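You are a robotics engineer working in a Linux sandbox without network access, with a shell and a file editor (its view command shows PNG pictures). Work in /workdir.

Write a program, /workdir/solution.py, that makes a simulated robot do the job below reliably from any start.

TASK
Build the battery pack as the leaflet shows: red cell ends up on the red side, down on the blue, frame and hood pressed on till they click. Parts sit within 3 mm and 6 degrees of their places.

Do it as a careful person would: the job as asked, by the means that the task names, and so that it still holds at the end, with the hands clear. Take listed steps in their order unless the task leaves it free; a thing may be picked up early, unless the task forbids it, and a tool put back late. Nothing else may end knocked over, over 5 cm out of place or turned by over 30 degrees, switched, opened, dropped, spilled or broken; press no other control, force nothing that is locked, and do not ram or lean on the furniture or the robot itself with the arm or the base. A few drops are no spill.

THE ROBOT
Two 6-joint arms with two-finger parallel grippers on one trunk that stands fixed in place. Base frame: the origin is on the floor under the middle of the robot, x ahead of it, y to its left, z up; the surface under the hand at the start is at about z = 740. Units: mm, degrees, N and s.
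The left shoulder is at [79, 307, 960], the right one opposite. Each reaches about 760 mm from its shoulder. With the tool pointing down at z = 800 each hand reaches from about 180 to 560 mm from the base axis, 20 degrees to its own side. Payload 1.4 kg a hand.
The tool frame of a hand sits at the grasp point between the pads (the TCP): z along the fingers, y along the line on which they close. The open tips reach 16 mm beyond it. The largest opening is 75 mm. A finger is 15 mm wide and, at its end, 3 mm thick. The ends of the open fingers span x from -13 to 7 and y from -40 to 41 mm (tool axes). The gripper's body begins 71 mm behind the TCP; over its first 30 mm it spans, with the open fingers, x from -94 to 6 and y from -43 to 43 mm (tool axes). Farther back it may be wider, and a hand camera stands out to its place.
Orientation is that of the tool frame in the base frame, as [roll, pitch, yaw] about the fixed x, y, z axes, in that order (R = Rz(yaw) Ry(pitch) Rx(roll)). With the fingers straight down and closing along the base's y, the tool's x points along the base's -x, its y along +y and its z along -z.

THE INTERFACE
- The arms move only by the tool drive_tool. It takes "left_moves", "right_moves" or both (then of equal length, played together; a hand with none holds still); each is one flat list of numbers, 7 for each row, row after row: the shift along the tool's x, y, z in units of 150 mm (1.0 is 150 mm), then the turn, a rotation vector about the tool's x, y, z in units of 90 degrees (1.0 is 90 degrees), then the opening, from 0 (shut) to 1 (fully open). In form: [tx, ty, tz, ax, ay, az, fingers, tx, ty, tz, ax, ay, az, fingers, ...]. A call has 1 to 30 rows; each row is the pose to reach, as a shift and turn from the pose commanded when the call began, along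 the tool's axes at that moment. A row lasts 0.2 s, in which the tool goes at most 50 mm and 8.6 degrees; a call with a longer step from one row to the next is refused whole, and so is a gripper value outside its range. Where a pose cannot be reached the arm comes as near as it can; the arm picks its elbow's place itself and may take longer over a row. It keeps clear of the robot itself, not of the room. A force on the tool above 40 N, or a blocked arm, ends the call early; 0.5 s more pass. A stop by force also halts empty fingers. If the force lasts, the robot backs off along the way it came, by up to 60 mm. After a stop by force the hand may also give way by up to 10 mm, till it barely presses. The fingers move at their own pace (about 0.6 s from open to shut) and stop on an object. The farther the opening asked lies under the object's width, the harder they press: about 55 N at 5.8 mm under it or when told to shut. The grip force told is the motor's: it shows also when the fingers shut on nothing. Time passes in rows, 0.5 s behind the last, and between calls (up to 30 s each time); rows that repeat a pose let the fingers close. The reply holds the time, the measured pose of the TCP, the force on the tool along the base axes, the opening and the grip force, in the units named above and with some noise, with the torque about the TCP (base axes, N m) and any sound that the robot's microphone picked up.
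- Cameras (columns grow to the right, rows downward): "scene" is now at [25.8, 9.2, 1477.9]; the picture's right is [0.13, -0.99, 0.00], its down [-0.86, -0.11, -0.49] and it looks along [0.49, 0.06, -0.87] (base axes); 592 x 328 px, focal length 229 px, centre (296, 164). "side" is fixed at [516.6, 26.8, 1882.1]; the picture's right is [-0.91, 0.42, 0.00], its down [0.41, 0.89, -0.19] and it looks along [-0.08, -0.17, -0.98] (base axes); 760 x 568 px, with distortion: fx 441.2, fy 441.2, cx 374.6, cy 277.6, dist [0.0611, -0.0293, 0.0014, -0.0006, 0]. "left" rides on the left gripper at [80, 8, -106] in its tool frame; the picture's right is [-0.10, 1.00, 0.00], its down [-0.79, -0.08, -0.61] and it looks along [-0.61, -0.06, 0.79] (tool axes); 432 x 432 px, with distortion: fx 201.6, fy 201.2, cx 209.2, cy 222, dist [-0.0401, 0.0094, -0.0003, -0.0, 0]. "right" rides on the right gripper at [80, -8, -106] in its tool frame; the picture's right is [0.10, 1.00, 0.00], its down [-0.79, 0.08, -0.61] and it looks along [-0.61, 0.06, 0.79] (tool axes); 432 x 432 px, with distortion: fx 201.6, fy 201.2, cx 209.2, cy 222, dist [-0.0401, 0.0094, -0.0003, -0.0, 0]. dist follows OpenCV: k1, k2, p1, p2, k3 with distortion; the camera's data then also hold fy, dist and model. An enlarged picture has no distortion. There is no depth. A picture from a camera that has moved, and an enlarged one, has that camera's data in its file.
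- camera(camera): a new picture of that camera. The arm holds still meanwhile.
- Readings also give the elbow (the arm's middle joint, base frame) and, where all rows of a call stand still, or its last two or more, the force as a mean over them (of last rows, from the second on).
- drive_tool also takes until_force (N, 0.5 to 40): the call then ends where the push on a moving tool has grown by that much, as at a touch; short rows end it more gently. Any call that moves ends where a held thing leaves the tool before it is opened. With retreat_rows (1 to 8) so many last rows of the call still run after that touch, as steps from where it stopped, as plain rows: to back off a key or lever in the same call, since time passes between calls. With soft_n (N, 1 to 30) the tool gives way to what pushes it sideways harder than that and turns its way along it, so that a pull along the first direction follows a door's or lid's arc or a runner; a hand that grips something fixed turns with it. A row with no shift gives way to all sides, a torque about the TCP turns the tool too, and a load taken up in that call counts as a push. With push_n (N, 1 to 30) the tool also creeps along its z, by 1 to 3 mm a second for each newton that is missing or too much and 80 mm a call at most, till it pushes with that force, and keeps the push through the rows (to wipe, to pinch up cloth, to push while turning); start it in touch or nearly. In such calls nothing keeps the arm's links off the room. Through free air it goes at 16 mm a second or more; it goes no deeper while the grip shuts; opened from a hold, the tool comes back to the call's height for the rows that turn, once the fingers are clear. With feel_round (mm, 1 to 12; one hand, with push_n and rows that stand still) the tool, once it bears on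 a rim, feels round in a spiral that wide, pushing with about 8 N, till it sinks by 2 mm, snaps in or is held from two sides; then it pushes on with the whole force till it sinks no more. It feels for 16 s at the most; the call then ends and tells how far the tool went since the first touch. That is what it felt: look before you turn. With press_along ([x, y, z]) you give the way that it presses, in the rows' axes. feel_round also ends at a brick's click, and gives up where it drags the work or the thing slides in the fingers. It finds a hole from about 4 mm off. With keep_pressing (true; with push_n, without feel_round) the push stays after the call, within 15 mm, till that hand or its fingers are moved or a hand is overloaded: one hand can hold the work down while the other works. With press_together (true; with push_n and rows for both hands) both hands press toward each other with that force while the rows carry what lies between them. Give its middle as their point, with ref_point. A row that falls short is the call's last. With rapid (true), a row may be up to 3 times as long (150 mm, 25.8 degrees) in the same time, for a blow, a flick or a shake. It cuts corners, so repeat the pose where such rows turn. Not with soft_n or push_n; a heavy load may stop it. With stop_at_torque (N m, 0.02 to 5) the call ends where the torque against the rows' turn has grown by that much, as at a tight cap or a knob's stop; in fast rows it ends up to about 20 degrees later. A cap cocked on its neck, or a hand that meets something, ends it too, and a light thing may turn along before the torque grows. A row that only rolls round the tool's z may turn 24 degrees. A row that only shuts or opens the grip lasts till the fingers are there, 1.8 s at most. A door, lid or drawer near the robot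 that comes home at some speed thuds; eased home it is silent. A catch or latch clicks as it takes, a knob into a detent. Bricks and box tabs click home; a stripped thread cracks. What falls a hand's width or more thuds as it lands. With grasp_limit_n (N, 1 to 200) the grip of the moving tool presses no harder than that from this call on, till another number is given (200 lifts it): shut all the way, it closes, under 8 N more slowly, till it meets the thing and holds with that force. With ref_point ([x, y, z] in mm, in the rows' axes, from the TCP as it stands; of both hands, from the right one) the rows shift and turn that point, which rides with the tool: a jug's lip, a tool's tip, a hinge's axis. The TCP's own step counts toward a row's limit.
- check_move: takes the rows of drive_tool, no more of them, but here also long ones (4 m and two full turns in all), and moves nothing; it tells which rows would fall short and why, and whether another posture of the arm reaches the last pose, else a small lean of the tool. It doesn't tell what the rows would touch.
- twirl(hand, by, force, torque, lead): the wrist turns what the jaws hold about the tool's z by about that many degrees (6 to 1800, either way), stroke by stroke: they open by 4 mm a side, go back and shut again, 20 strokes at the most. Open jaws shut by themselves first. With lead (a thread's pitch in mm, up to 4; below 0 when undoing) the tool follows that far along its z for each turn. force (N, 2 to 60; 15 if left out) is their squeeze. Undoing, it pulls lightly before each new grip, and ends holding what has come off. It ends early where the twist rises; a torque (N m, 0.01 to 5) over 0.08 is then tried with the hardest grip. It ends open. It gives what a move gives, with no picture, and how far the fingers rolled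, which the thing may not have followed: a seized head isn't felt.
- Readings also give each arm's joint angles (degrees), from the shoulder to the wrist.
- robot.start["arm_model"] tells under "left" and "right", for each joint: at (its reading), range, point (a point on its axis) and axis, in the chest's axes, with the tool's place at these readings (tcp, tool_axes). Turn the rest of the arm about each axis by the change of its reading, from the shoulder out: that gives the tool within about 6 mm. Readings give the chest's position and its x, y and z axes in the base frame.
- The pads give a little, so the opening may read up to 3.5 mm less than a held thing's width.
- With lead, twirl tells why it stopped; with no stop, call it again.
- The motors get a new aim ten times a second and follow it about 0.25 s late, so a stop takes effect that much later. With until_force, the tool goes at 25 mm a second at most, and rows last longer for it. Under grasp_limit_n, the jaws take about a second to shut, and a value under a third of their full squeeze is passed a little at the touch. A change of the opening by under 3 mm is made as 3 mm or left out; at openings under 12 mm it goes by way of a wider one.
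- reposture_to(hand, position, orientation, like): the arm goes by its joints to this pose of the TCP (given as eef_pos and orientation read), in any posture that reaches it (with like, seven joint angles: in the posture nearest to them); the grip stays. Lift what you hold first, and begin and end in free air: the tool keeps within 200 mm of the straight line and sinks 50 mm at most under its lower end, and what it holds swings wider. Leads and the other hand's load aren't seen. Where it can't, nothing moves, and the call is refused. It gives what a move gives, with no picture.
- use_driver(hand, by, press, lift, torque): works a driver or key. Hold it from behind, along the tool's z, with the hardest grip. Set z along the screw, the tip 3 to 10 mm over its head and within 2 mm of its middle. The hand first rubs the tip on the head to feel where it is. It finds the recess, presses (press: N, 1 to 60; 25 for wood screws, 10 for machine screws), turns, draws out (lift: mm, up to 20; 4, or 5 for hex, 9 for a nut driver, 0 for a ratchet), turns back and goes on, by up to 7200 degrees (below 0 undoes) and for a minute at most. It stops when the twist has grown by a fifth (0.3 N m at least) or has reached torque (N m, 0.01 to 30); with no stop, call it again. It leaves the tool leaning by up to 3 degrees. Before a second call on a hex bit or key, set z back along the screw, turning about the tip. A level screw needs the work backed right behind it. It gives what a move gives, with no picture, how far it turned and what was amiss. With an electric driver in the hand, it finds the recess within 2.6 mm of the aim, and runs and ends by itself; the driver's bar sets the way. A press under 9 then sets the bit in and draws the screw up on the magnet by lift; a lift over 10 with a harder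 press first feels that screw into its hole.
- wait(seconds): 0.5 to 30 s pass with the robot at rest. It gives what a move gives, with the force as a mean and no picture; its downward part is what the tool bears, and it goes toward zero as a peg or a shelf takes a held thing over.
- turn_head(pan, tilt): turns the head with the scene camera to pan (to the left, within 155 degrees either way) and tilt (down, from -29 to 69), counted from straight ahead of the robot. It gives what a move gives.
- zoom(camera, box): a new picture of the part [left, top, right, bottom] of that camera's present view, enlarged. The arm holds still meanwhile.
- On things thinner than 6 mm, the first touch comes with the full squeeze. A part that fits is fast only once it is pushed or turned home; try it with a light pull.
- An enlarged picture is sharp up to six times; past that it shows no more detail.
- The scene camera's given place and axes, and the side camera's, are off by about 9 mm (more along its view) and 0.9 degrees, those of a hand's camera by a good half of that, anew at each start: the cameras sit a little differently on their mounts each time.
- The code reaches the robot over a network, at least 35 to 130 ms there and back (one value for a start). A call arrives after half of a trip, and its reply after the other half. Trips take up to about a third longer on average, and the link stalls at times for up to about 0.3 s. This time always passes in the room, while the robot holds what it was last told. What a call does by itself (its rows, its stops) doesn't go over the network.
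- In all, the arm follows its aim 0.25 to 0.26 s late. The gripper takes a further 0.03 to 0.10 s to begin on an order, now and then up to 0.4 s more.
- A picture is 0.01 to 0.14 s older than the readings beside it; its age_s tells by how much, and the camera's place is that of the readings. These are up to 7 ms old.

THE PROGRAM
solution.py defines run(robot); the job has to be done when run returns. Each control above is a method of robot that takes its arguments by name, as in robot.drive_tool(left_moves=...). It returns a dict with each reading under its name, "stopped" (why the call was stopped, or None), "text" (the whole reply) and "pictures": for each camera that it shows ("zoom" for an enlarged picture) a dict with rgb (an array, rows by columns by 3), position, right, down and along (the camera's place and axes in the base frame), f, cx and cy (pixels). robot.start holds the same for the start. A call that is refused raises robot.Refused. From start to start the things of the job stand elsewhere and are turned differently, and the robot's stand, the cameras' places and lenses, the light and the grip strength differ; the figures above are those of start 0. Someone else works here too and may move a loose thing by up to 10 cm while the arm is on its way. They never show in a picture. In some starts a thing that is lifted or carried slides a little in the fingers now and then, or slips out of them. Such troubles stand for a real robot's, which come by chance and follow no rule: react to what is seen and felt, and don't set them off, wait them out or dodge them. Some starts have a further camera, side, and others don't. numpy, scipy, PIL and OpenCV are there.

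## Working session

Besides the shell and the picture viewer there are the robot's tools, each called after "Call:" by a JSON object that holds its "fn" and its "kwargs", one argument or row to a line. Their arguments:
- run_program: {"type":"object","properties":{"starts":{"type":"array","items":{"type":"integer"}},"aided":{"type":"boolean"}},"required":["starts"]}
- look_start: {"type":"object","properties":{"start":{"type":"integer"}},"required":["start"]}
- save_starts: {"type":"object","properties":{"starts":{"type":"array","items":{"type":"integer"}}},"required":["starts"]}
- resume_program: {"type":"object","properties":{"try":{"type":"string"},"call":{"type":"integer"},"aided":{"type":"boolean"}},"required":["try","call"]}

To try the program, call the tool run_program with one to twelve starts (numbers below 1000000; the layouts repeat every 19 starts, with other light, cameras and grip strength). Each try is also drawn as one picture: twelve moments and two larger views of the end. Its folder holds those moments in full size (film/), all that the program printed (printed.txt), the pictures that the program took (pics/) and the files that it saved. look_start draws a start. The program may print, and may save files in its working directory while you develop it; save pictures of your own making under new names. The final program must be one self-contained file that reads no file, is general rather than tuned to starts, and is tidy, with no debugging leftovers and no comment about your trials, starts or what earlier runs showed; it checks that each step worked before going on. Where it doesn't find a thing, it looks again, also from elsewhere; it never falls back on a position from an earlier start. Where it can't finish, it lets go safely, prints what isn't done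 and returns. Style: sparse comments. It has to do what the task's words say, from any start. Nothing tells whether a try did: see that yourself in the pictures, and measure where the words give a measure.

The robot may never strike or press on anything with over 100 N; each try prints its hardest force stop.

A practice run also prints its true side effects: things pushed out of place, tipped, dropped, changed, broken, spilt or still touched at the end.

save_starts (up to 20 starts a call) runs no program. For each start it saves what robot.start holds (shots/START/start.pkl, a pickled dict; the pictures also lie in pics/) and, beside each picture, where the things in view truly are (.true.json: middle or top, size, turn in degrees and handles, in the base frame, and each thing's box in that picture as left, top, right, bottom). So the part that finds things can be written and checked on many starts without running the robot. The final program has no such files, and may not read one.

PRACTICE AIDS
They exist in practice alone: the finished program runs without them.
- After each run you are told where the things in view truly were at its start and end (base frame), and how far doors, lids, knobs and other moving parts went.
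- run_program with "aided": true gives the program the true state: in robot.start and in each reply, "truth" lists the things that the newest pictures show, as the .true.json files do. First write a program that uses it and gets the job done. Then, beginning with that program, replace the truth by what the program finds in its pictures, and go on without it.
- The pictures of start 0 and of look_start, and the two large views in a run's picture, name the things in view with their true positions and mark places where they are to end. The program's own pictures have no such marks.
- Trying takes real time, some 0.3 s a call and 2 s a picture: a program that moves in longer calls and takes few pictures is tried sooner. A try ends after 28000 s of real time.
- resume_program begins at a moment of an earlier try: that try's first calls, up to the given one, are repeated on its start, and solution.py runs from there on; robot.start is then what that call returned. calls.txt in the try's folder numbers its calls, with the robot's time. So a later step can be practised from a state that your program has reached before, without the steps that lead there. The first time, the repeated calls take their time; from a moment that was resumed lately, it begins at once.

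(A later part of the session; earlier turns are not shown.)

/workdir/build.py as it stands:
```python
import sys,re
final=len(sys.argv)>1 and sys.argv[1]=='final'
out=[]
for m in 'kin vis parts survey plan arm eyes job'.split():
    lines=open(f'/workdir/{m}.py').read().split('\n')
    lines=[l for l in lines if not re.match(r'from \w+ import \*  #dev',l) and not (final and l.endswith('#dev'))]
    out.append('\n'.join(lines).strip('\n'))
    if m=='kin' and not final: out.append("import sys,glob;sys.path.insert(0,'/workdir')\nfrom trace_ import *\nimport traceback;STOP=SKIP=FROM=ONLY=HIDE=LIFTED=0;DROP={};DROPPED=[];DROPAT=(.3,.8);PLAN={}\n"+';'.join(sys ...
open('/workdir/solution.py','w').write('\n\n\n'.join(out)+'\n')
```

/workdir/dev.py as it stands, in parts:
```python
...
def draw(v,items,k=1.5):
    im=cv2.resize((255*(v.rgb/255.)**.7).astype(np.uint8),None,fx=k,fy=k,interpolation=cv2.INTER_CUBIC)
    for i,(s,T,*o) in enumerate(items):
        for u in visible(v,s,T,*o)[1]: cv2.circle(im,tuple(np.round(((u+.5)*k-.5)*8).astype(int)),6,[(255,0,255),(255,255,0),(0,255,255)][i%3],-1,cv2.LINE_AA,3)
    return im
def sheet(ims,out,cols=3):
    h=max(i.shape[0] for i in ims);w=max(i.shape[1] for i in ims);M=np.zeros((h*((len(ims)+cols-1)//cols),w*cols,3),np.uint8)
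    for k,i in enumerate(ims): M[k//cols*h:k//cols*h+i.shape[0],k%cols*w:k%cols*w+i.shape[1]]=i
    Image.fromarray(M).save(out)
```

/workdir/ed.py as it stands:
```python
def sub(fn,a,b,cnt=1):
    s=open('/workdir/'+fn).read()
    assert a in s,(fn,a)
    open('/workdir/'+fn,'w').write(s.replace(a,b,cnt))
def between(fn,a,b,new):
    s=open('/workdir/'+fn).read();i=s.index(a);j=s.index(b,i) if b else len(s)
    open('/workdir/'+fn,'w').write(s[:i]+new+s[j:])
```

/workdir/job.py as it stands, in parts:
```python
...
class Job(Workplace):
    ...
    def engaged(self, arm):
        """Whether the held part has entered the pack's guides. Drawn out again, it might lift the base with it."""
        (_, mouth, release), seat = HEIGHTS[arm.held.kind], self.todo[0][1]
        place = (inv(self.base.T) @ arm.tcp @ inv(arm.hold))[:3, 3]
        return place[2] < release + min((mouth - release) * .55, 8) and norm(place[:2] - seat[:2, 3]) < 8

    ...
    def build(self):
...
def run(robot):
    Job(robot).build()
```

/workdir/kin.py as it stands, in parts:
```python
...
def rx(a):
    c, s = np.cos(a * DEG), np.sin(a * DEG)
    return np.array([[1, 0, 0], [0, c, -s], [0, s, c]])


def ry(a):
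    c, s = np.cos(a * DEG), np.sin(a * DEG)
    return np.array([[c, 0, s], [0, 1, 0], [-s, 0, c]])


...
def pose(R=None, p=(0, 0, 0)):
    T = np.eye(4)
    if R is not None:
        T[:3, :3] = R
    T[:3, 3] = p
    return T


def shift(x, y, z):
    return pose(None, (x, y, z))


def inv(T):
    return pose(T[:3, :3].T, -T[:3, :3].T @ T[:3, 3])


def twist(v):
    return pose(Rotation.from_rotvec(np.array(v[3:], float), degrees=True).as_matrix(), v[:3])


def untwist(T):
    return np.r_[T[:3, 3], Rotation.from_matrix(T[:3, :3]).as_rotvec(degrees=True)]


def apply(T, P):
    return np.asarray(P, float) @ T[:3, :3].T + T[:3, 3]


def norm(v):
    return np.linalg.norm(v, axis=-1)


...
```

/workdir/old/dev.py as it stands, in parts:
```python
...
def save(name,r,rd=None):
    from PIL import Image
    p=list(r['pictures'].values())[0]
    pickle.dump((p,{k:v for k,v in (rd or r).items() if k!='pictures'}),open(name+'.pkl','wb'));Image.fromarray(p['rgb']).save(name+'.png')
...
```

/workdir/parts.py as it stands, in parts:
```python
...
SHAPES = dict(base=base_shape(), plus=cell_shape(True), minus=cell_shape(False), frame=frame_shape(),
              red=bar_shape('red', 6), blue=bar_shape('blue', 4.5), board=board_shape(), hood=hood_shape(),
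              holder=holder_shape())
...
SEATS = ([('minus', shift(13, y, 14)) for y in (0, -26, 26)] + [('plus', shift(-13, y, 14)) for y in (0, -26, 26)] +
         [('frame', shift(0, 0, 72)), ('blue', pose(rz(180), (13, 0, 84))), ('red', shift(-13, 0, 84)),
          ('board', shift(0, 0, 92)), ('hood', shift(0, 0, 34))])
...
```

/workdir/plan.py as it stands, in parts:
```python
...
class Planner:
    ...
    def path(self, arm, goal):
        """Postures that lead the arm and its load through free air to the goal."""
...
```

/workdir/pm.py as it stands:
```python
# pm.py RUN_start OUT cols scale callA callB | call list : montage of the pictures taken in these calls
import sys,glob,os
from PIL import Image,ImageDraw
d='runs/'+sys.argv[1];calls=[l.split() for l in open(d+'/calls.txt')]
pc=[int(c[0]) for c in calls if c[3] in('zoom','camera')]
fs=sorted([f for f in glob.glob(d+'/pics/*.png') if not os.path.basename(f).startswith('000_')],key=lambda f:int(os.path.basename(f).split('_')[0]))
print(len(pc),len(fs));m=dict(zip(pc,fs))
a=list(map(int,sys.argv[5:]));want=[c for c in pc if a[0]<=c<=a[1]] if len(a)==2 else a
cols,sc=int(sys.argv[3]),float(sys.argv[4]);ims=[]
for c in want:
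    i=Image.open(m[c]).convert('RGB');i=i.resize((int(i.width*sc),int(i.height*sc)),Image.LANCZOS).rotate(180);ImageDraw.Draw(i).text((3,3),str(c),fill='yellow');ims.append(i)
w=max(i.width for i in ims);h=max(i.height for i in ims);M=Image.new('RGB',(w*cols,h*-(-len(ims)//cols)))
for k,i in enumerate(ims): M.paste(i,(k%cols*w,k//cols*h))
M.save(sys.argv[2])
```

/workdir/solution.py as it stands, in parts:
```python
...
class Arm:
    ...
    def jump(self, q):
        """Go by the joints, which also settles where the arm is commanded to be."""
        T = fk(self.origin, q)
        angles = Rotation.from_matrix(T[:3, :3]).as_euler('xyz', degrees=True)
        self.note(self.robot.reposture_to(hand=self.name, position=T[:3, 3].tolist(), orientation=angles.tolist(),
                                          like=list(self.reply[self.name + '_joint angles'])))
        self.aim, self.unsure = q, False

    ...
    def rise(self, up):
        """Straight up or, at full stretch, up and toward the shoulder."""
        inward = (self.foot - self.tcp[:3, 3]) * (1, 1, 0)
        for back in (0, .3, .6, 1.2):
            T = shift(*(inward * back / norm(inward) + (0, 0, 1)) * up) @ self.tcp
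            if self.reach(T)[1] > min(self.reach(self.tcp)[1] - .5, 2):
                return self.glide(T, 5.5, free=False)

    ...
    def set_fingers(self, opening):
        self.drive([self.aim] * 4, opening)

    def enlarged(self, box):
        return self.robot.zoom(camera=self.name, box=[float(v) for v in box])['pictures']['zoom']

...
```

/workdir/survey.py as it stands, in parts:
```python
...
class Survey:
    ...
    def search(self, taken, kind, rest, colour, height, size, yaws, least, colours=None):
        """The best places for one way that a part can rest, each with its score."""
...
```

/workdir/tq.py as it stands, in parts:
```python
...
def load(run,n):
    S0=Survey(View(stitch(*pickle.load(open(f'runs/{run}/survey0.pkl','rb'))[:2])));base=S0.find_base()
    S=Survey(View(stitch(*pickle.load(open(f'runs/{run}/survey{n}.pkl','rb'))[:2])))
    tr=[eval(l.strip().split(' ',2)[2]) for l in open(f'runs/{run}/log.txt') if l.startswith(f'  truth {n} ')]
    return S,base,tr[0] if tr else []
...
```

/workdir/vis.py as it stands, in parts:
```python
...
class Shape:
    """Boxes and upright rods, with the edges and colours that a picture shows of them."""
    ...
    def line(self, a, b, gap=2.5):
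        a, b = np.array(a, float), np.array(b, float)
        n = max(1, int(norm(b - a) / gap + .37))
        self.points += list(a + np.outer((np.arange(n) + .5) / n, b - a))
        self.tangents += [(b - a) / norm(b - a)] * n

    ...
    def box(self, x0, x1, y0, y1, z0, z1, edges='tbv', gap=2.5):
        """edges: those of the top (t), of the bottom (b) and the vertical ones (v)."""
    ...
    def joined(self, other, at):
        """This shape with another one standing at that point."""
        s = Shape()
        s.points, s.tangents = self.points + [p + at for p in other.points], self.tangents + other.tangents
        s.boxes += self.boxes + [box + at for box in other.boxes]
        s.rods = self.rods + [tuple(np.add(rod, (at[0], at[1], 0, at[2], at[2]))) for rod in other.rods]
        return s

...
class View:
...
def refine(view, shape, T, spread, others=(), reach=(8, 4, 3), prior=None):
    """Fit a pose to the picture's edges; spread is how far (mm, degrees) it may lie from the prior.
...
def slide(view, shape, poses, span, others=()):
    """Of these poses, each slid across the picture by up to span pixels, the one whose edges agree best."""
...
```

View /workdir/pics/a.png

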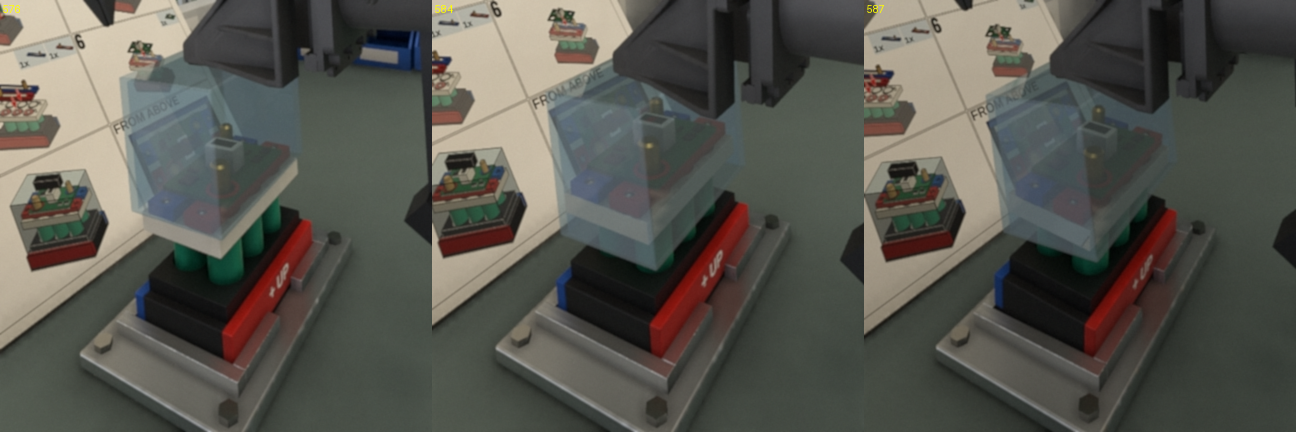

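```bash
cd /workdir; cat > hi.py <<'E'
import glob,re,sys,numpy as np
np.set_printoptions(precision=1,suppress=True,linewidth=200)
def arr(s): return np.array(s.split(),float)
for f in sorted(sum([glob.glob('runs/%s*/log.txt'%r) for r in sys.argv[1:]],[])):
    L=open(f).read().split('\n')
    for i,l in enumerate(L):
        if l.startswith('INSERT hood'):
            q=arr(re.search(r'\[(.*?)\]',l)[1]);j=i+1;out=[];st=0
            while j<len(L) and not L[j].startswith(('INSERT','TAKE','PRESS','TROUBLE','END')):
                m=L[j]
                if m.startswith('  sunk'): st=1;out.append('|sunk'+m.split()[1])
                elif st==1 and m.startswith('    mv'):
                    b=re.findall(r'\[(.*?)\]',m);out.append('err'+str(arr(b[1])[1:4]));st=2
                elif st==2 and m.startswith('    push'): out.append('P'+m.split()[1]+str(arr(re.search(r'\[(.*?)\]',m)[1])))
                elif st==2 and m.startswith('  see') and ' base' in m: out.append('B%s'%m.split()[5]+str(arr(re.search(r'\[(.*?)\]',m)[1])[[0,2,4]]))
                elif m.startswith('  inserted'): out.append('in'+str(arr(re.search(r'\[(.*?)\]',m)[1])[[0,1,2,4]]));st=0
                j+=1
            print(f[5:-8].replace('start',''),'q',q[:4].round(),' '.join(out))
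E
python3 hi.py 041 053 054 | cut -c1-200
```

```text
041_61 q [ 42.  59.  78. -48.] |sunk-2.42 err[-0.2  0.1  0.2] B0.74[ 0.5  0.3 -0.5] in[0.5 0.3 1.6 0.1]
041_63 q [-31.  48. 101. -60.] |sunk-5.52 err[-0.3 -0.1  0.8] B0.70[ 0.7  0.3 -0.3] in[0.6 1.4 0.8 0.2]
041_71 q [ -6.  30. 115. -42.] |sunk-2.05 err[-0.3 -0.1  0.4] B0.68[ 0.9  0.4 -0.2] in[0.1 0.7 0.8 0.3]
041_72 q [-29.  41.  93. -25.] |sunk-3.63 err[-0.1 -0.2  0.7] B0.70[ 1.2 -0.3 -0.6] in[-0.4  1.3  0.2  0.6]
041_73 q [-44.  48.  92. -44.] |sunk-2.43 err[-0.3 -0.   0.8] B0.69[ 0.8 -0.3 -0.7] in[-0.5 -0.1  1.9  0.5]
041_74 q [-30.  44.  92. -30.] |sunk-3.30 err[-0.2  0.5 -0.2] B0.75[ 0.6 -0.  -0.3] in[-0.8  0.9  0.  -0.3]
041_75 q [-31.  42. 100. -42.] |sunk-3.28 err[-0.1 -0.2  0.5] B0.68[ 0.8 -1.  -0.6] in[ 0.6  0.6 -0.3  0. ]
041_77 q [ 43.  44. 103. -50.] |sunk-3.54 err[-0.2  0.2  0.2] B0.72[-0.2  0.3 -0.3] in[-0.9  1.2  1.1  0.2]
041_78 q [ 30.  27. 109. -21.] |sunk-0.51 err[-0.1 -0.   0.4] B0.70[ 0.1  0.9 -0.4] in[ 0.1 -0.3 -0.1  0.3]
041_79 q [ 22.  43. 117. -74.] |sunk-3.35 err[-0.1 -0.   0.1] B0.74[-0.1  0.3 -0.3] in[ 1.3 -0.7  1.5 -0.4]
041_80 q [ 42.  60.  78. -49.] |sunk-1.42 err[-0.1 -0.4  0.6] B0.73[0.4 0.7 0.1] in[-0.5  0.4  1.8  0.2]
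041_81 q [ 40.  70.  57. -39.] |sunk-2.13 err[-0.3 -0.1  0.6] P1[-2.2  0.4 -7.2] B0.78[ 0.4  1.2 -0.2] in[-0.4  0.3 -4.   0.1]
053_120 q [-30.  44.  97. -42.] |sunk-2.79 err[-0.1 -0.5  0.6] P1[-1.9  1.6 -6.6] B0.66[ 1.1 -0.1 -0.8] in[-0.6  1.2 -4.4  0.7]
053_121 q [ 33.  45.  92. -33.] |sunk-1.26 err[-0.1  0.1  0.1] B0.76[-0.1 -0.1 -0.4] in[ 0.1 -0.1  0.2  0. ]
053_122 q [ 29.  53.  71. -15.] |sunk-1.64 err[-0.2  0.2 -0.3] B0.72[ 0.8 -0.2 -0.6] in[ 0.1 -0.2  0.8 -0.5]
053_123 q [-19.  31. 102. -18.] |sunk-3.50 err[ 0.1 -0.2  0.6] B0.72[ 1.  -0.3 -0.6] in[-0.2  1.5 -1.6  0.2]
053_124 q [28. 55. 56. 11.] |sunk-1.99 err[ 0.  -0.3  0.5] B0.74[ 0.6 -0.5 -0.5] in[ 0.4  0.4  0.6 -0.1]
053_126 q [-43.  45.  84. -16.] |sunk-2.89 err[-0.3 -0.3  0.8] P1[-0.2  2.  -7.6] B0.74[ 0.6 -1.  -0.8] in[ 0.1  2.9 -5.3  0.2]
053_127 q [ 21.  40. 107. -48.] |sunk-3.35 err[-0.1  0.1  0.2] B0.75[ 0.5  0.6 -0.6] in[ 0.1 -1.1  0.1  0.1]
053_128 q [ -6.  31. 115. -42.] |sunk-2.46 err[-0.2 -0.   0.3] B0.68[ 0.7 -0.1 -0.3] in[ 0.4  0.1  1.1 -0.4]
053_129 q [-30.  40.  95. -27.] |sunk-1.13 err[0.  0.1 0. ] B0.69[ 0.9 -1.  -0.9] in[-0.1  1.  -0.1 -0. ]
053_130 q [-44.  49.  92. -44.] |sunk-0.59 err[-0.2 -0.   0.4] B0.69[ 0.4 -0.6 -0.6] in[ 0.4  0.8  0.5 -0.5]
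053_131 q [-29.  44.  92. -31.] |sunk-1.58 err[-0.1 -0.1  0.4] B0.75[-0.   0.1  0.3] in[-0.2  1.7 -0.1  0.1]
053_163 q [ 27.  44.  95. -38.] |sunk-3.13 err[-0.1 -0.2  0.7] B0.74[ 0.7  0.1 -0.6] in[-1.1  0.1 -0.3  0.5]
054_182 q [ 26.  45.  91. -30.] |sunk-4.25 err[-0.1 -0.1  0.6] B0.74[ 0.1  0.6 -0.5] in[ 0.2 -0.2  0.3  0.1]
054_201 q [ 26.  44.  94. -35.] |sunk-4.15 err[ 0.1 -0.   0.2] B0.76[ 0.1  0.2 -0.1] in[-0.6  0.1 -0.7  0.3]
054_220 q [ 26.  44.  95. -37.] |sunk-1.89 err[-0.   0.1  0.1] B0.78[-0.   0.7 -0.4] in[-0.1  0.4 -0.8 -0. ]
054_239 q [ 26.  43.  95. -35.] |sunk-2.12 err[ 0.  -0.1  0.2] B0.73[ 0.5  0.9 -0.5] in[-0.  -0.  -0.1  0.1]
054_258 q [ 26.  43.  93. -30.] |sunk-1.20 err[-0.1 -0.2  0.6] B0.75[ 0.7  0.2 -0.4] in[-0.  -0.1  0.3  0.3]
054_277 q [ 26.  44.  92. -31.] |sunk-1.94 err[-0.2  0.1  0.4] B0.75[ 0.1 -0.1 -0.2] in[-1.2  0.8 -0.2  0.4]
```

```bash
cd /workdir && grep -n -A32 "^def base_shape" parts.py; grep -n -A22 "^def hood_shape" parts.py; sed -n 211,254p vis.py; for n in 572 573 575 576 583 584 586 587; do python3 - <<E
import json,glob,os
d='runs/058_start141';calls=[l.split() for l in open(d+'/calls.txt')]
pc=[int(c[0]) for c in calls if c[3] in('zoom','camera')]
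fs=sorted([f for f in glob.glob(d+'/pics/*.png') if not os.path.basename(f).startswith('000_')],key=lambda f:int(os.path.basename(f).split('_')[0]))
j=json.load(open(dict(zip(pc,fs))[$n][:-3]+'json'));print($n,j['position'],j['along'])
E
done
```

```text
18:def base_shape():
19-    s = Shape()
20-    s.box(-54.1, 54.1, -84.2, 84.2, 0, 10, 't', 6)
21-    s.box(-34.9, -28.5, -56, 56, 14.2, 33.8)
22-    s.box(28.5, 34.9, -56, 56, 14.2, 33.8, 'tv')
23-    s.box(-28.5, 28.5, -55, 55, 10, 33, '')
24-    s.box(-28.4, 28.4, -50, 50, 33.8, 43.7, 'tv')
25-    for x, y in POCKETS:
26-        s.ring(x, y, 43.7, 10.9, 18)
27-    for k in (-1, 1):
28-        s.rod(0, 13 * k, 5, 43.7, 71)
29-        s.ring(0, 13 * k, 72, 4.4, 10)
30-        s.line((-43.5, 64.5 * k, 19.5), (43.5, 64.5 * k, 19.5), 6)
31-        s.box(-43.5, 43.5, 57 * k, 64.5 * k, 10, 19.5, '')
32-        for j in (-1, 1):
33-            s.box(36 * k, 43.5 * k, 16 * j, 64.5 * j, 10, 19.5, '')
34-            s.box(39 * k, 49 * k, 69 * j, 79 * j, 10, 14, '')
35-            s.line((43.5 * k, 16 * j, 19.5), (43.5 * k, 64.5 * j, 19.5), 6)
36-    s.paint('black', .5, grid(range(-24, 25, 8), range(-45, 46, 9), 44))
37-    s.paint('red', .5, grid((-34, -31), range(-52, 53, 8), 33.8))
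38-    s.paint('red', -.3, border(47, 70, 12))
39-    return s
40-
41-
42-def cell_shape(red_up):
43-    s = Shape()
44-    red, plain, way = (70, 0, 1) if red_up else (0, 70, -1)
45-    s.rod(0, 0, 10.55, 1, 69)
46-    for z, r, n in ((.1, 9.9, 24), (0, 8.7, 16), (55.7, 10.55, 28), (63.9, 10.55, 28), (69.9, 9.8, 24), (70, 4.6, 10)):
47-        s.ring(0, 0, plain + way * z, r, n)
48-    body, cap = circle(0, 0, 8, plain + way * np.arange(12, 48, 5)), circle(0, 0, 9, [red - 3 * way])
49-    s.paint('green', .7 if red_up else 1., body, body * (1, 1, 0) / 8)
50-    s.paint('green', -.2, circle(0, 0, 5, [plain]), (0, 0, -way))
125:def hood_shape():
126-    s = handle_shape()
127-    s.box(-32.5, 32.5, -54, 54, 0, 83, gap=3)
128-    for k in (-1, 1):
129-        s.paint('clear', .4, grid(31 * k, np.linspace(-50, 50, 7), np.linspace(4, 79, 5)), (k, 0, 0))
130-        s.paint('clear', .2, grid(np.linspace(-29, 29, 5), 52 * k, np.linspace(4, 79, 5)), (0, k, 0))
131-    s.paint('black', .2, grid(0, range(-16, 17, 4), 98))
132-    s.paint('black', -.2, grid(0, range(-16, 17, 4), -15), (0, 0, -1))
133-    return s
134-
135-
136-def holder_shape():
137-    s = Shape()
138-    s.box(-50, 50, -75, 75, 0, 22, gap=4)
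139-    s.paint('yellow', 1, np.r_[border(47, 72, 22), border(8, 65, 22)])
140-    s.paint('yellow', -.7, border(66, 90, 11))
141-    return s
142-
143-
144-def finger_section(z):
145-    """Back edge (x) and thickness of a finger at this z of the tool."""
146-    return np.interp(z, (-60, -18.7, 16), (-72, -36.8, -5.2)), np.interp(z, (-60, -31.7, -11.4, 16), (25, 15.8, 7.5, 2.9))
147-
def refine(view, shape, T, spread, others=(), reach=(8, 4, 3), prior=None):
    """Fit a pose to the picture's edges; spread is how far (mm, degrees) it may lie from the prior.

    Gives the pose, the share of the edges that were found, and the information matrix of the fit.
    """
    prior = T if prior is None else prior
    stiff = np.diag(1 / np.square(spread))
    for r in reach:
        P, uv, n = visible(view, shape, T, others)
        if len(P) < 12:
            return T, 0., stiff
        offsets, strengths = view.peaks(uv, n, r)
        X = apply(T, P)
        slope = np.c_[n, -(n * X[:, :2]).sum(1) / X[:, 2]] * view.f / X[:, 2:] @ T[:3, :3]
        J, x, x0 = np.c_[slope, np.cross(P, slope) * DEG], np.zeros(6), untwist(inv(T) @ prior)
        for sigma in np.geomspace(r * .55, max(.8, r * .2), 6):
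            target, weight = match(offsets, strengths, J @ x, sigma)
            weighted = J.T * weight / (4 * sigma ** 2)
            information = weighted @ J + stiff
            x = np.linalg.solve(information, weighted @ target + stiff @ x0)
        T = T @ twist(x)
    return T, float(match(offsets, strengths, J @ x, 1.)[1].mean()), information


def slide(view, shape, poses, span, others=()):
    """Of these poses, each slid across the picture by up to span pixels, the one whose edges agree best."""
    span = int(np.clip(span, 3, 150))
    pad = span + 1
    maps = [np.pad(view.edge_map(k), pad) for k in range(8)]
    g = np.arange(-span, span + 1) / span
    bias = 1 - .1 * (g[:, None] ** 2 + g ** 2)
    best = (0, poses[0])
    for T in poses:
        P, uv, n = visible(view, shape, T, others)
        if len(P) < 12:
            continue
        ways = np.round(np.arctan2(n[:, 1], n[:, 0]) / np.pi * 8).astype(int) % 8
        total = bias * sum(maps[k][v:v + 2 * span + 1, u:u + 2 * span + 1]
                           for (u, v), k in zip(np.round(uv).astype(int) + 1, ways)) / (len(P) + 20)
        v, u = np.unravel_index(total.argmax(), total.shape)
        if total[v, u] > best[0]:
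            step = np.array([u - span, v - span, 0]) * apply(T, P)[:, 2].mean() / view.f
            best = (total[v, u], shift(*step) @ T)
    return best[1]
572 [568.3, -49.1, 839.7] [0.8, 0.0616, 0.5969]
573 [506.1, 212.6, 997.1] [0.5083, -0.8569, -0.0858]
575 [568.4, -48.7, 839.8] [0.7994, 0.0669, 0.5972]
576 [506.1, 212.5, 997.1] [0.5081, -0.8569, -0.0857]
583 [570.9, -45.9, 808.7] [0.7725, 0.0483, 0.6331]
584 [506.2, 212.2, 996.7] [0.5073, -0.8574, -0.0859]
586 [568.3, -50.1, 819.8] [0.7799, 0.0687, 0.6221]
587 [506.0, 212.0, 996.5] [0.5073, -0.8576, -0.0857]
```

```bash
cd /workdir && cat > f141.py <<'E'
from dev import *
import os
d='runs/058_start141';calls=[l.split() for l in open(d+'/calls.txt')]
pc=[int(c[0]) for c in calls if c[3] in('zoom','camera')]
fs=dict(zip(pc,sorted([f for f in glob.glob(d+'/pics/*.png') if not os.path.basename(f).startswith('000_')],key=lambda f:int(os.path.basename(f).split('_')[0]))))
def load(n):
    j=json.load(open(fs[n][:-3]+'json'));j['rgb']=np.array(Image.open(fs[n]).convert('RGB'));return View(j)
nest=Shape();nest.box(-54.1,54.1,-84.2,84.2,0,10,'t',4)
for k in(-1,1):
    nest.line((-43.5,64.5*k,19.5),(43.5,64.5*k,19.5),4);nest.box(-43.5,43.5,57*k,64.5*k,10,19.5,'')
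    for j in(-1,1): nest.box(36*k,43.5*k,16*j,64.5*j,10,19.5,'');nest.line((43.5*k,16*j,19.5),(43.5*k,64.5*j,19.5),4)
pack=Shape();pack.box(-34.9,-28.5,-56,56,14.2,33.8);pack.box(28.5,34.9,-56,56,14.2,33.8,'tv');pack.box(-28.5,28.5,-55,55,10,33,'');pack.box(-28.4,28.4,-50,50,33.8,43.7,'tv')
full=SHAPES['base']
for k,s in SEATS[:7]: pack=pack.joined(SHAPES[k],s[:3,3]);full=full.joined(SHAPES[k],s[:3,3])
ims=[];B0=None
for n,hz in((555,122),(564,95),(567,88),(573,88),(576,88),(584,60),(587,70)):
    v=load(n);eye=inv(v.cam)
    if B0 is None:
        G=eye@shift(680,-40,740);way=G[:3,3]/norm(G[:3,3])
        T=slide(v,full,[shift(*way*a)@twist(np.r_[0,0,0,way*r])@G for a in(-20,-10,0,10,20) for r in(-6,-3,0,3,6)],100)
        T,q,_=refine(v,full,T,(15,15,15,4,4,4),reach=(9,6,4,3));B0=v.cam@T
    N,qn,_=refine(v,nest,eye@B0,(1,1,1,.3,.3,.3),[(pack,eye@B0)],reach=(4,3),prior=eye@B0);N=eye@B0
    fits=[refine(v,pack,N@shift(-35,0,10)@pose(ry(-a))@shift(35,0,-10),(2,2,2,2,2,2),[(nest,N)],reach=(5,4,3)) for a in(0,3,6,9)]
    Pk,qp,_=max(fits,key=lambda f:f[1])
    H=SHAPES['hood'];fits=[refine(v,H,N@shift(x,0,hz+z)@shift(0,0,90)@pose(ry(a))@shift(0,0,-90),(4,4,4,3,3,3),reach=(7,5,3)) for a in(-6,0,6) for z in(-5,0,5) for x in (-4,0,4)]
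    Hd,qh,_=max(fits,key=lambda f:f[1])
    print(n,'%.2f %.2f'%(qp,qh),'pack',untwist(inv(N)@Pk).round(1),'hood',untwist(inv(N)@Hd).round(1),'pad',apply(inv(N)@Hd,(0,0,90)).round(1))
    ims.append(draw(v,[(nest,N,[(pack,Pk)]),(pack,Pk,[(nest,N)]),(H,Hd)],1.2)[::-1,::-1])
sheet(ims[4:],'pics/a.png',3)
E
python3 f141.py
```

```text
555 0.42 0.41 pack [ 0.5 -0.4 -0.3 -0.  -0.1  0.2] hood [ -1.   -2.3 115.1  -0.3   0.1  -0.1] pad [ -0.9  -1.9 205.1]
564 0.39 0.40 pack [ 0.6 -0.4 -0.6  0.  -0.   0.3] hood [ 1.6 -0.4 97.   0.4 -0.6  0.1] pad [  0.7  -1.  187. ]
567 0.39 0.40 pack [ 0.9  0.1 -0.5 -0.1 -0.3  0.3] hood [ 1.2 -2.6 87.  -0.4  0.1 -0.2] pad [  1.3  -1.9 177. ]
573 0.39 0.42 pack [ 1.6 -0.5 -1.1 -0.2 -0.7  0.3] hood [ 0.9 -0.4 86.   0.   0.   0.1] pad [  1.   -0.5 176. ]
576 0.38 0.41 pack [ 2.  -0.9 -1.1 -0.4 -1.   0.3] hood [ 1.1  0.5 85.8  0.1  0.1  0.4] pad [  1.2   0.3 175.8]
584 0.33 0.39 pack [ 0.6  0.4 -0.5  0.2 -0.4 -0. ] hood [-1.6 -0.9 60.3  0.2  1.4 -1.3] pad [  0.6  -1.2 150.2]
587 0.34 0.38 pack [ 2.2  0.4  2.8  0.3 -5.7  0.3] hood [-6.1 -1.1 67.5  0.1  2.8 -0.1] pad [ -1.7  -1.2 157.4]
```

View /workdir/pics/a.png

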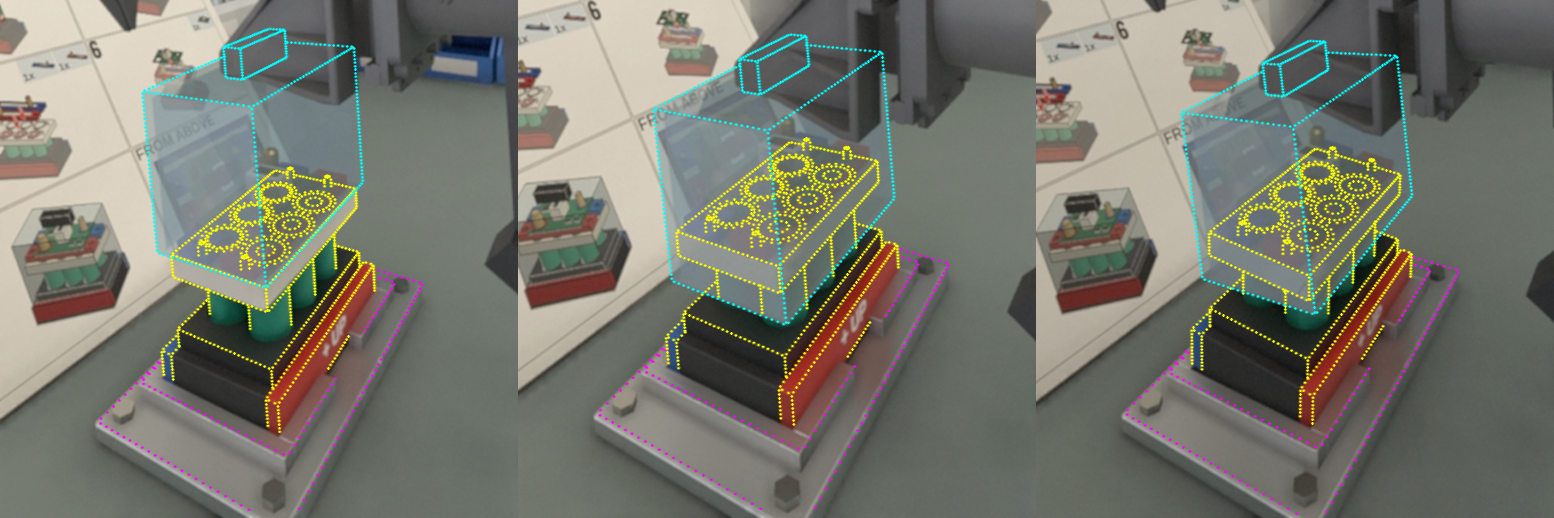

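```bash
cd /workdir && python3 - <<'E'
from ed import *
between('f141.py',"        T=slide(v,full","    N,qn",'''        c=shift(0,0,30);best=[]
        for a in(-30,-15,0,15,30):
          for r in(-4,0,4):
            for p in(-4,0,4):
              T=slide(v,low,[shift(*way*a)@twist(np.r_[0,0,0,way*r])@G@c@pose(rx(p))@inv(c)],100)
              best.append(refine(v,low,T,(15,15,15,4,4,4),reach=(12,9,6,4,3))[:2])
        T,q=max(best,key=lambda f:f[1]);print('base q',q);B0=v.cam@T
''')
sub('f141.py',"ims=[];","low=SHAPES['base'];ims=[];")
sub('f141.py',"(1,1,1,.3,.3,.3),[(pack,eye@B0)],reach=(4,3),prior=eye@B0);N=eye@B0","(.5,.5,.5,.1,.1,.1),[(pack,eye@B0)],reach=(4,3),prior=eye@B0)")
sub('f141.py',"(2,2,2,2,2,2),[(nest,N)],","(2,2,2,2,2,2),[(nest,N),(SHAPES['hood'],N@shift(0,0,hz))],")
E
python3 f141.py
```

```text
base q 0.47111920277500824
555 0.44 0.40 pack [0.3 0.2 0.1 0.1 0.4 0.2] hood [ -0.6  -1.5 116.1  -0.3   0.5  -0.2] pad [  0.1  -1.1 206.1]
564 0.66 0.40 pack [-0.1  0.3  0.3  0.2  0.5  0.2] hood [ 1.8  0.3 98.   0.4 -0.2  0. ] pad [  1.5  -0.4 188. ]
567 0.68 0.40 pack [ 0.4  0.   0.3 -0.1  0.1  0.3] hood [ 1.1 -2.3 88.1 -0.3  0.6 -0.2] pad [  2.   -1.7 178.1]
573 0.69 0.42 pack [ 0.4  0.   0.2 -0.   0.2  0.2] hood [ 0.9 -0.2 87.1  0.1  0.4  0. ] pad [  1.6  -0.4 177.1]
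576 0.69 0.41 pack [ 0.6 -0.2  0.1 -0.1  0.1  0.2] hood [ 1.   0.8 87.   0.2  0.5  0.3] pad [  1.7   0.5 177. ]
584 0.70 0.39 pack [ 0.6 -0.4 -0.2 -0.2 -0.4 -0.2] hood [-2.1 -0.8 61.6  0.2  1.9 -1.4] pad [  0.8  -1.2 151.5]
587 0.63 0.38 pack [ 1.6  0.3  3.5  0.3 -5.   0.3] hood [-6.1 -1.  68.5  0.3  3.1 -0.1] pad [ -1.2  -1.4 158.4]
```

View /workdir/pics/a.png

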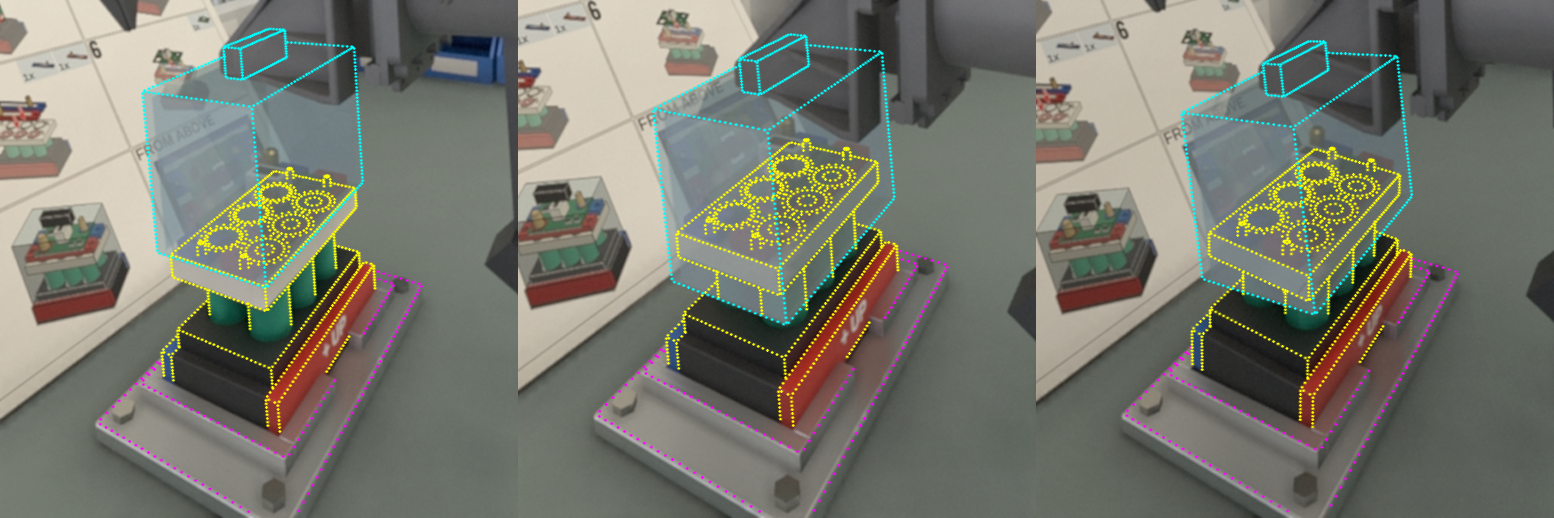

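```bash
cd /workdir; python3 - <<'E'
from ed import *
sub('job.py',"return place[2] < release + min((mouth - release) * .55, 8) and","return place[2] < mouth - min((mouth - release) * .45, 14) and")
E
python3 build.py dev SKIP=10 LIFTED=1 "FROM='053_start122'" && python3 - <<'E'
s=open('/workdir/solution.py').read()
s=s.replace("    Job(robot).build()","""    job = Job(robot); arm, eye = job.arms[1], job.arms[0]
    def shot(tag): Image.fromarray(eye.enlarged((40,100,340,400))['rgb'][::-1,::-1]).save(tag+'.png')
    arm.opening = 0; shot('x0'); arm.jump(arm.q); shot('x1')
    arm.set_fingers(arm.width + 8); shot('x2'); arm.rise(37); shot('x3')
    job.build()""")
open('/workdir/solution.py','w').write(s)
E
```

```text
(no output)
```

Call:
{"fn": "resume_program", "kwargs": {
  "try": "058_start141",
  "call": 582
}}

```text
start 141: the program ran to its end; ended at 1744 s after 347 calls; force stops 0; side effects: none; picture: runs/059_start141/film.png
truly, at the start (base frame, mm): green pack cell middle [706.0, 105.0, 775.0], turned 11.0 degrees; green pack cell middle [619.0, 76.0, 775.0], turned -162.0 degrees; green pack cell middle [495.0, 59.0, 775.0], turned -165.0 degrees; green pack cell middle [572.0, 216.0, 779.0], turned -68.0 degrees; green pack cell middle [507.0, 243.0, 779.0], turned -68.0 degrees; green pack cell middle [535.0, 308.0, 779.0], turned -68.0 degrees; red bus bar middle [561.0, -386.0, 754.0], turned 90.0 degrees; blue bus bar middle [473.0, -495.0, 754.0], turned -119.0 degrees; green circuit board middle [429.0, -223.0, 749.0], turned 83.0 degrees; white spacer frame middle [511.0, -97.0, 749.0], turned -17.0 degrees; clear pack hood middle [675.0, -334.0, 773.0], turned -152.0 degrees; yellow cell holder middle [530.0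, 253.0, 751.0], turned -68.0 degrees; thing middle [621.0, 565.0, 778.0], turned -90.0 degrees; pack base middle [680.0, -40.0, 781.0], turned -90.0 degrees
truly, at the end (base frame, mm): green pack cell middle [666.0, -14.0, 789.0], turned -12.0 degrees; green pack cell middle [666.0, -66.0, 789.0], turned -171.0 degrees; green pack cell middle [666.0, -40.0, 789.0], turned 174.0 degrees; green pack cell middle [692.0, -67.0, 789.0], turned -83.0 degrees; green pack cell middle [692.0, -40.0, 789.0], turned -101.0 degrees; green pack cell middle [692.0, -15.0, 789.0], turned -87.0 degrees; red bus bar middle [666.0, -40.0, 838.0], turned -91.0 degrees; blue bus bar middle [692.0, -40.0, 838.0], turned -91.0 degrees; green circuit board middle [679.0, -40.0, 842.0], turned -91.0 degrees; white spacer frame middle [679.0, -40.0, 822.0], turned -91.0 degrees; clear pack hood middle [679.0, -40.0, 824.0], turned 89.0 degrees
Setback: the hood is not where it was
Setback: no grip reaches the hood
Setback: no grip reaches the hood
Setback: no grip reaches the hood
Setback: no grip reaches the hood
Setback: the hood is not where it was
Setback: no grip reaches the hood
Setback: no grip reaches the hood
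Setback: the hood is not where it was
The pack is built.
```

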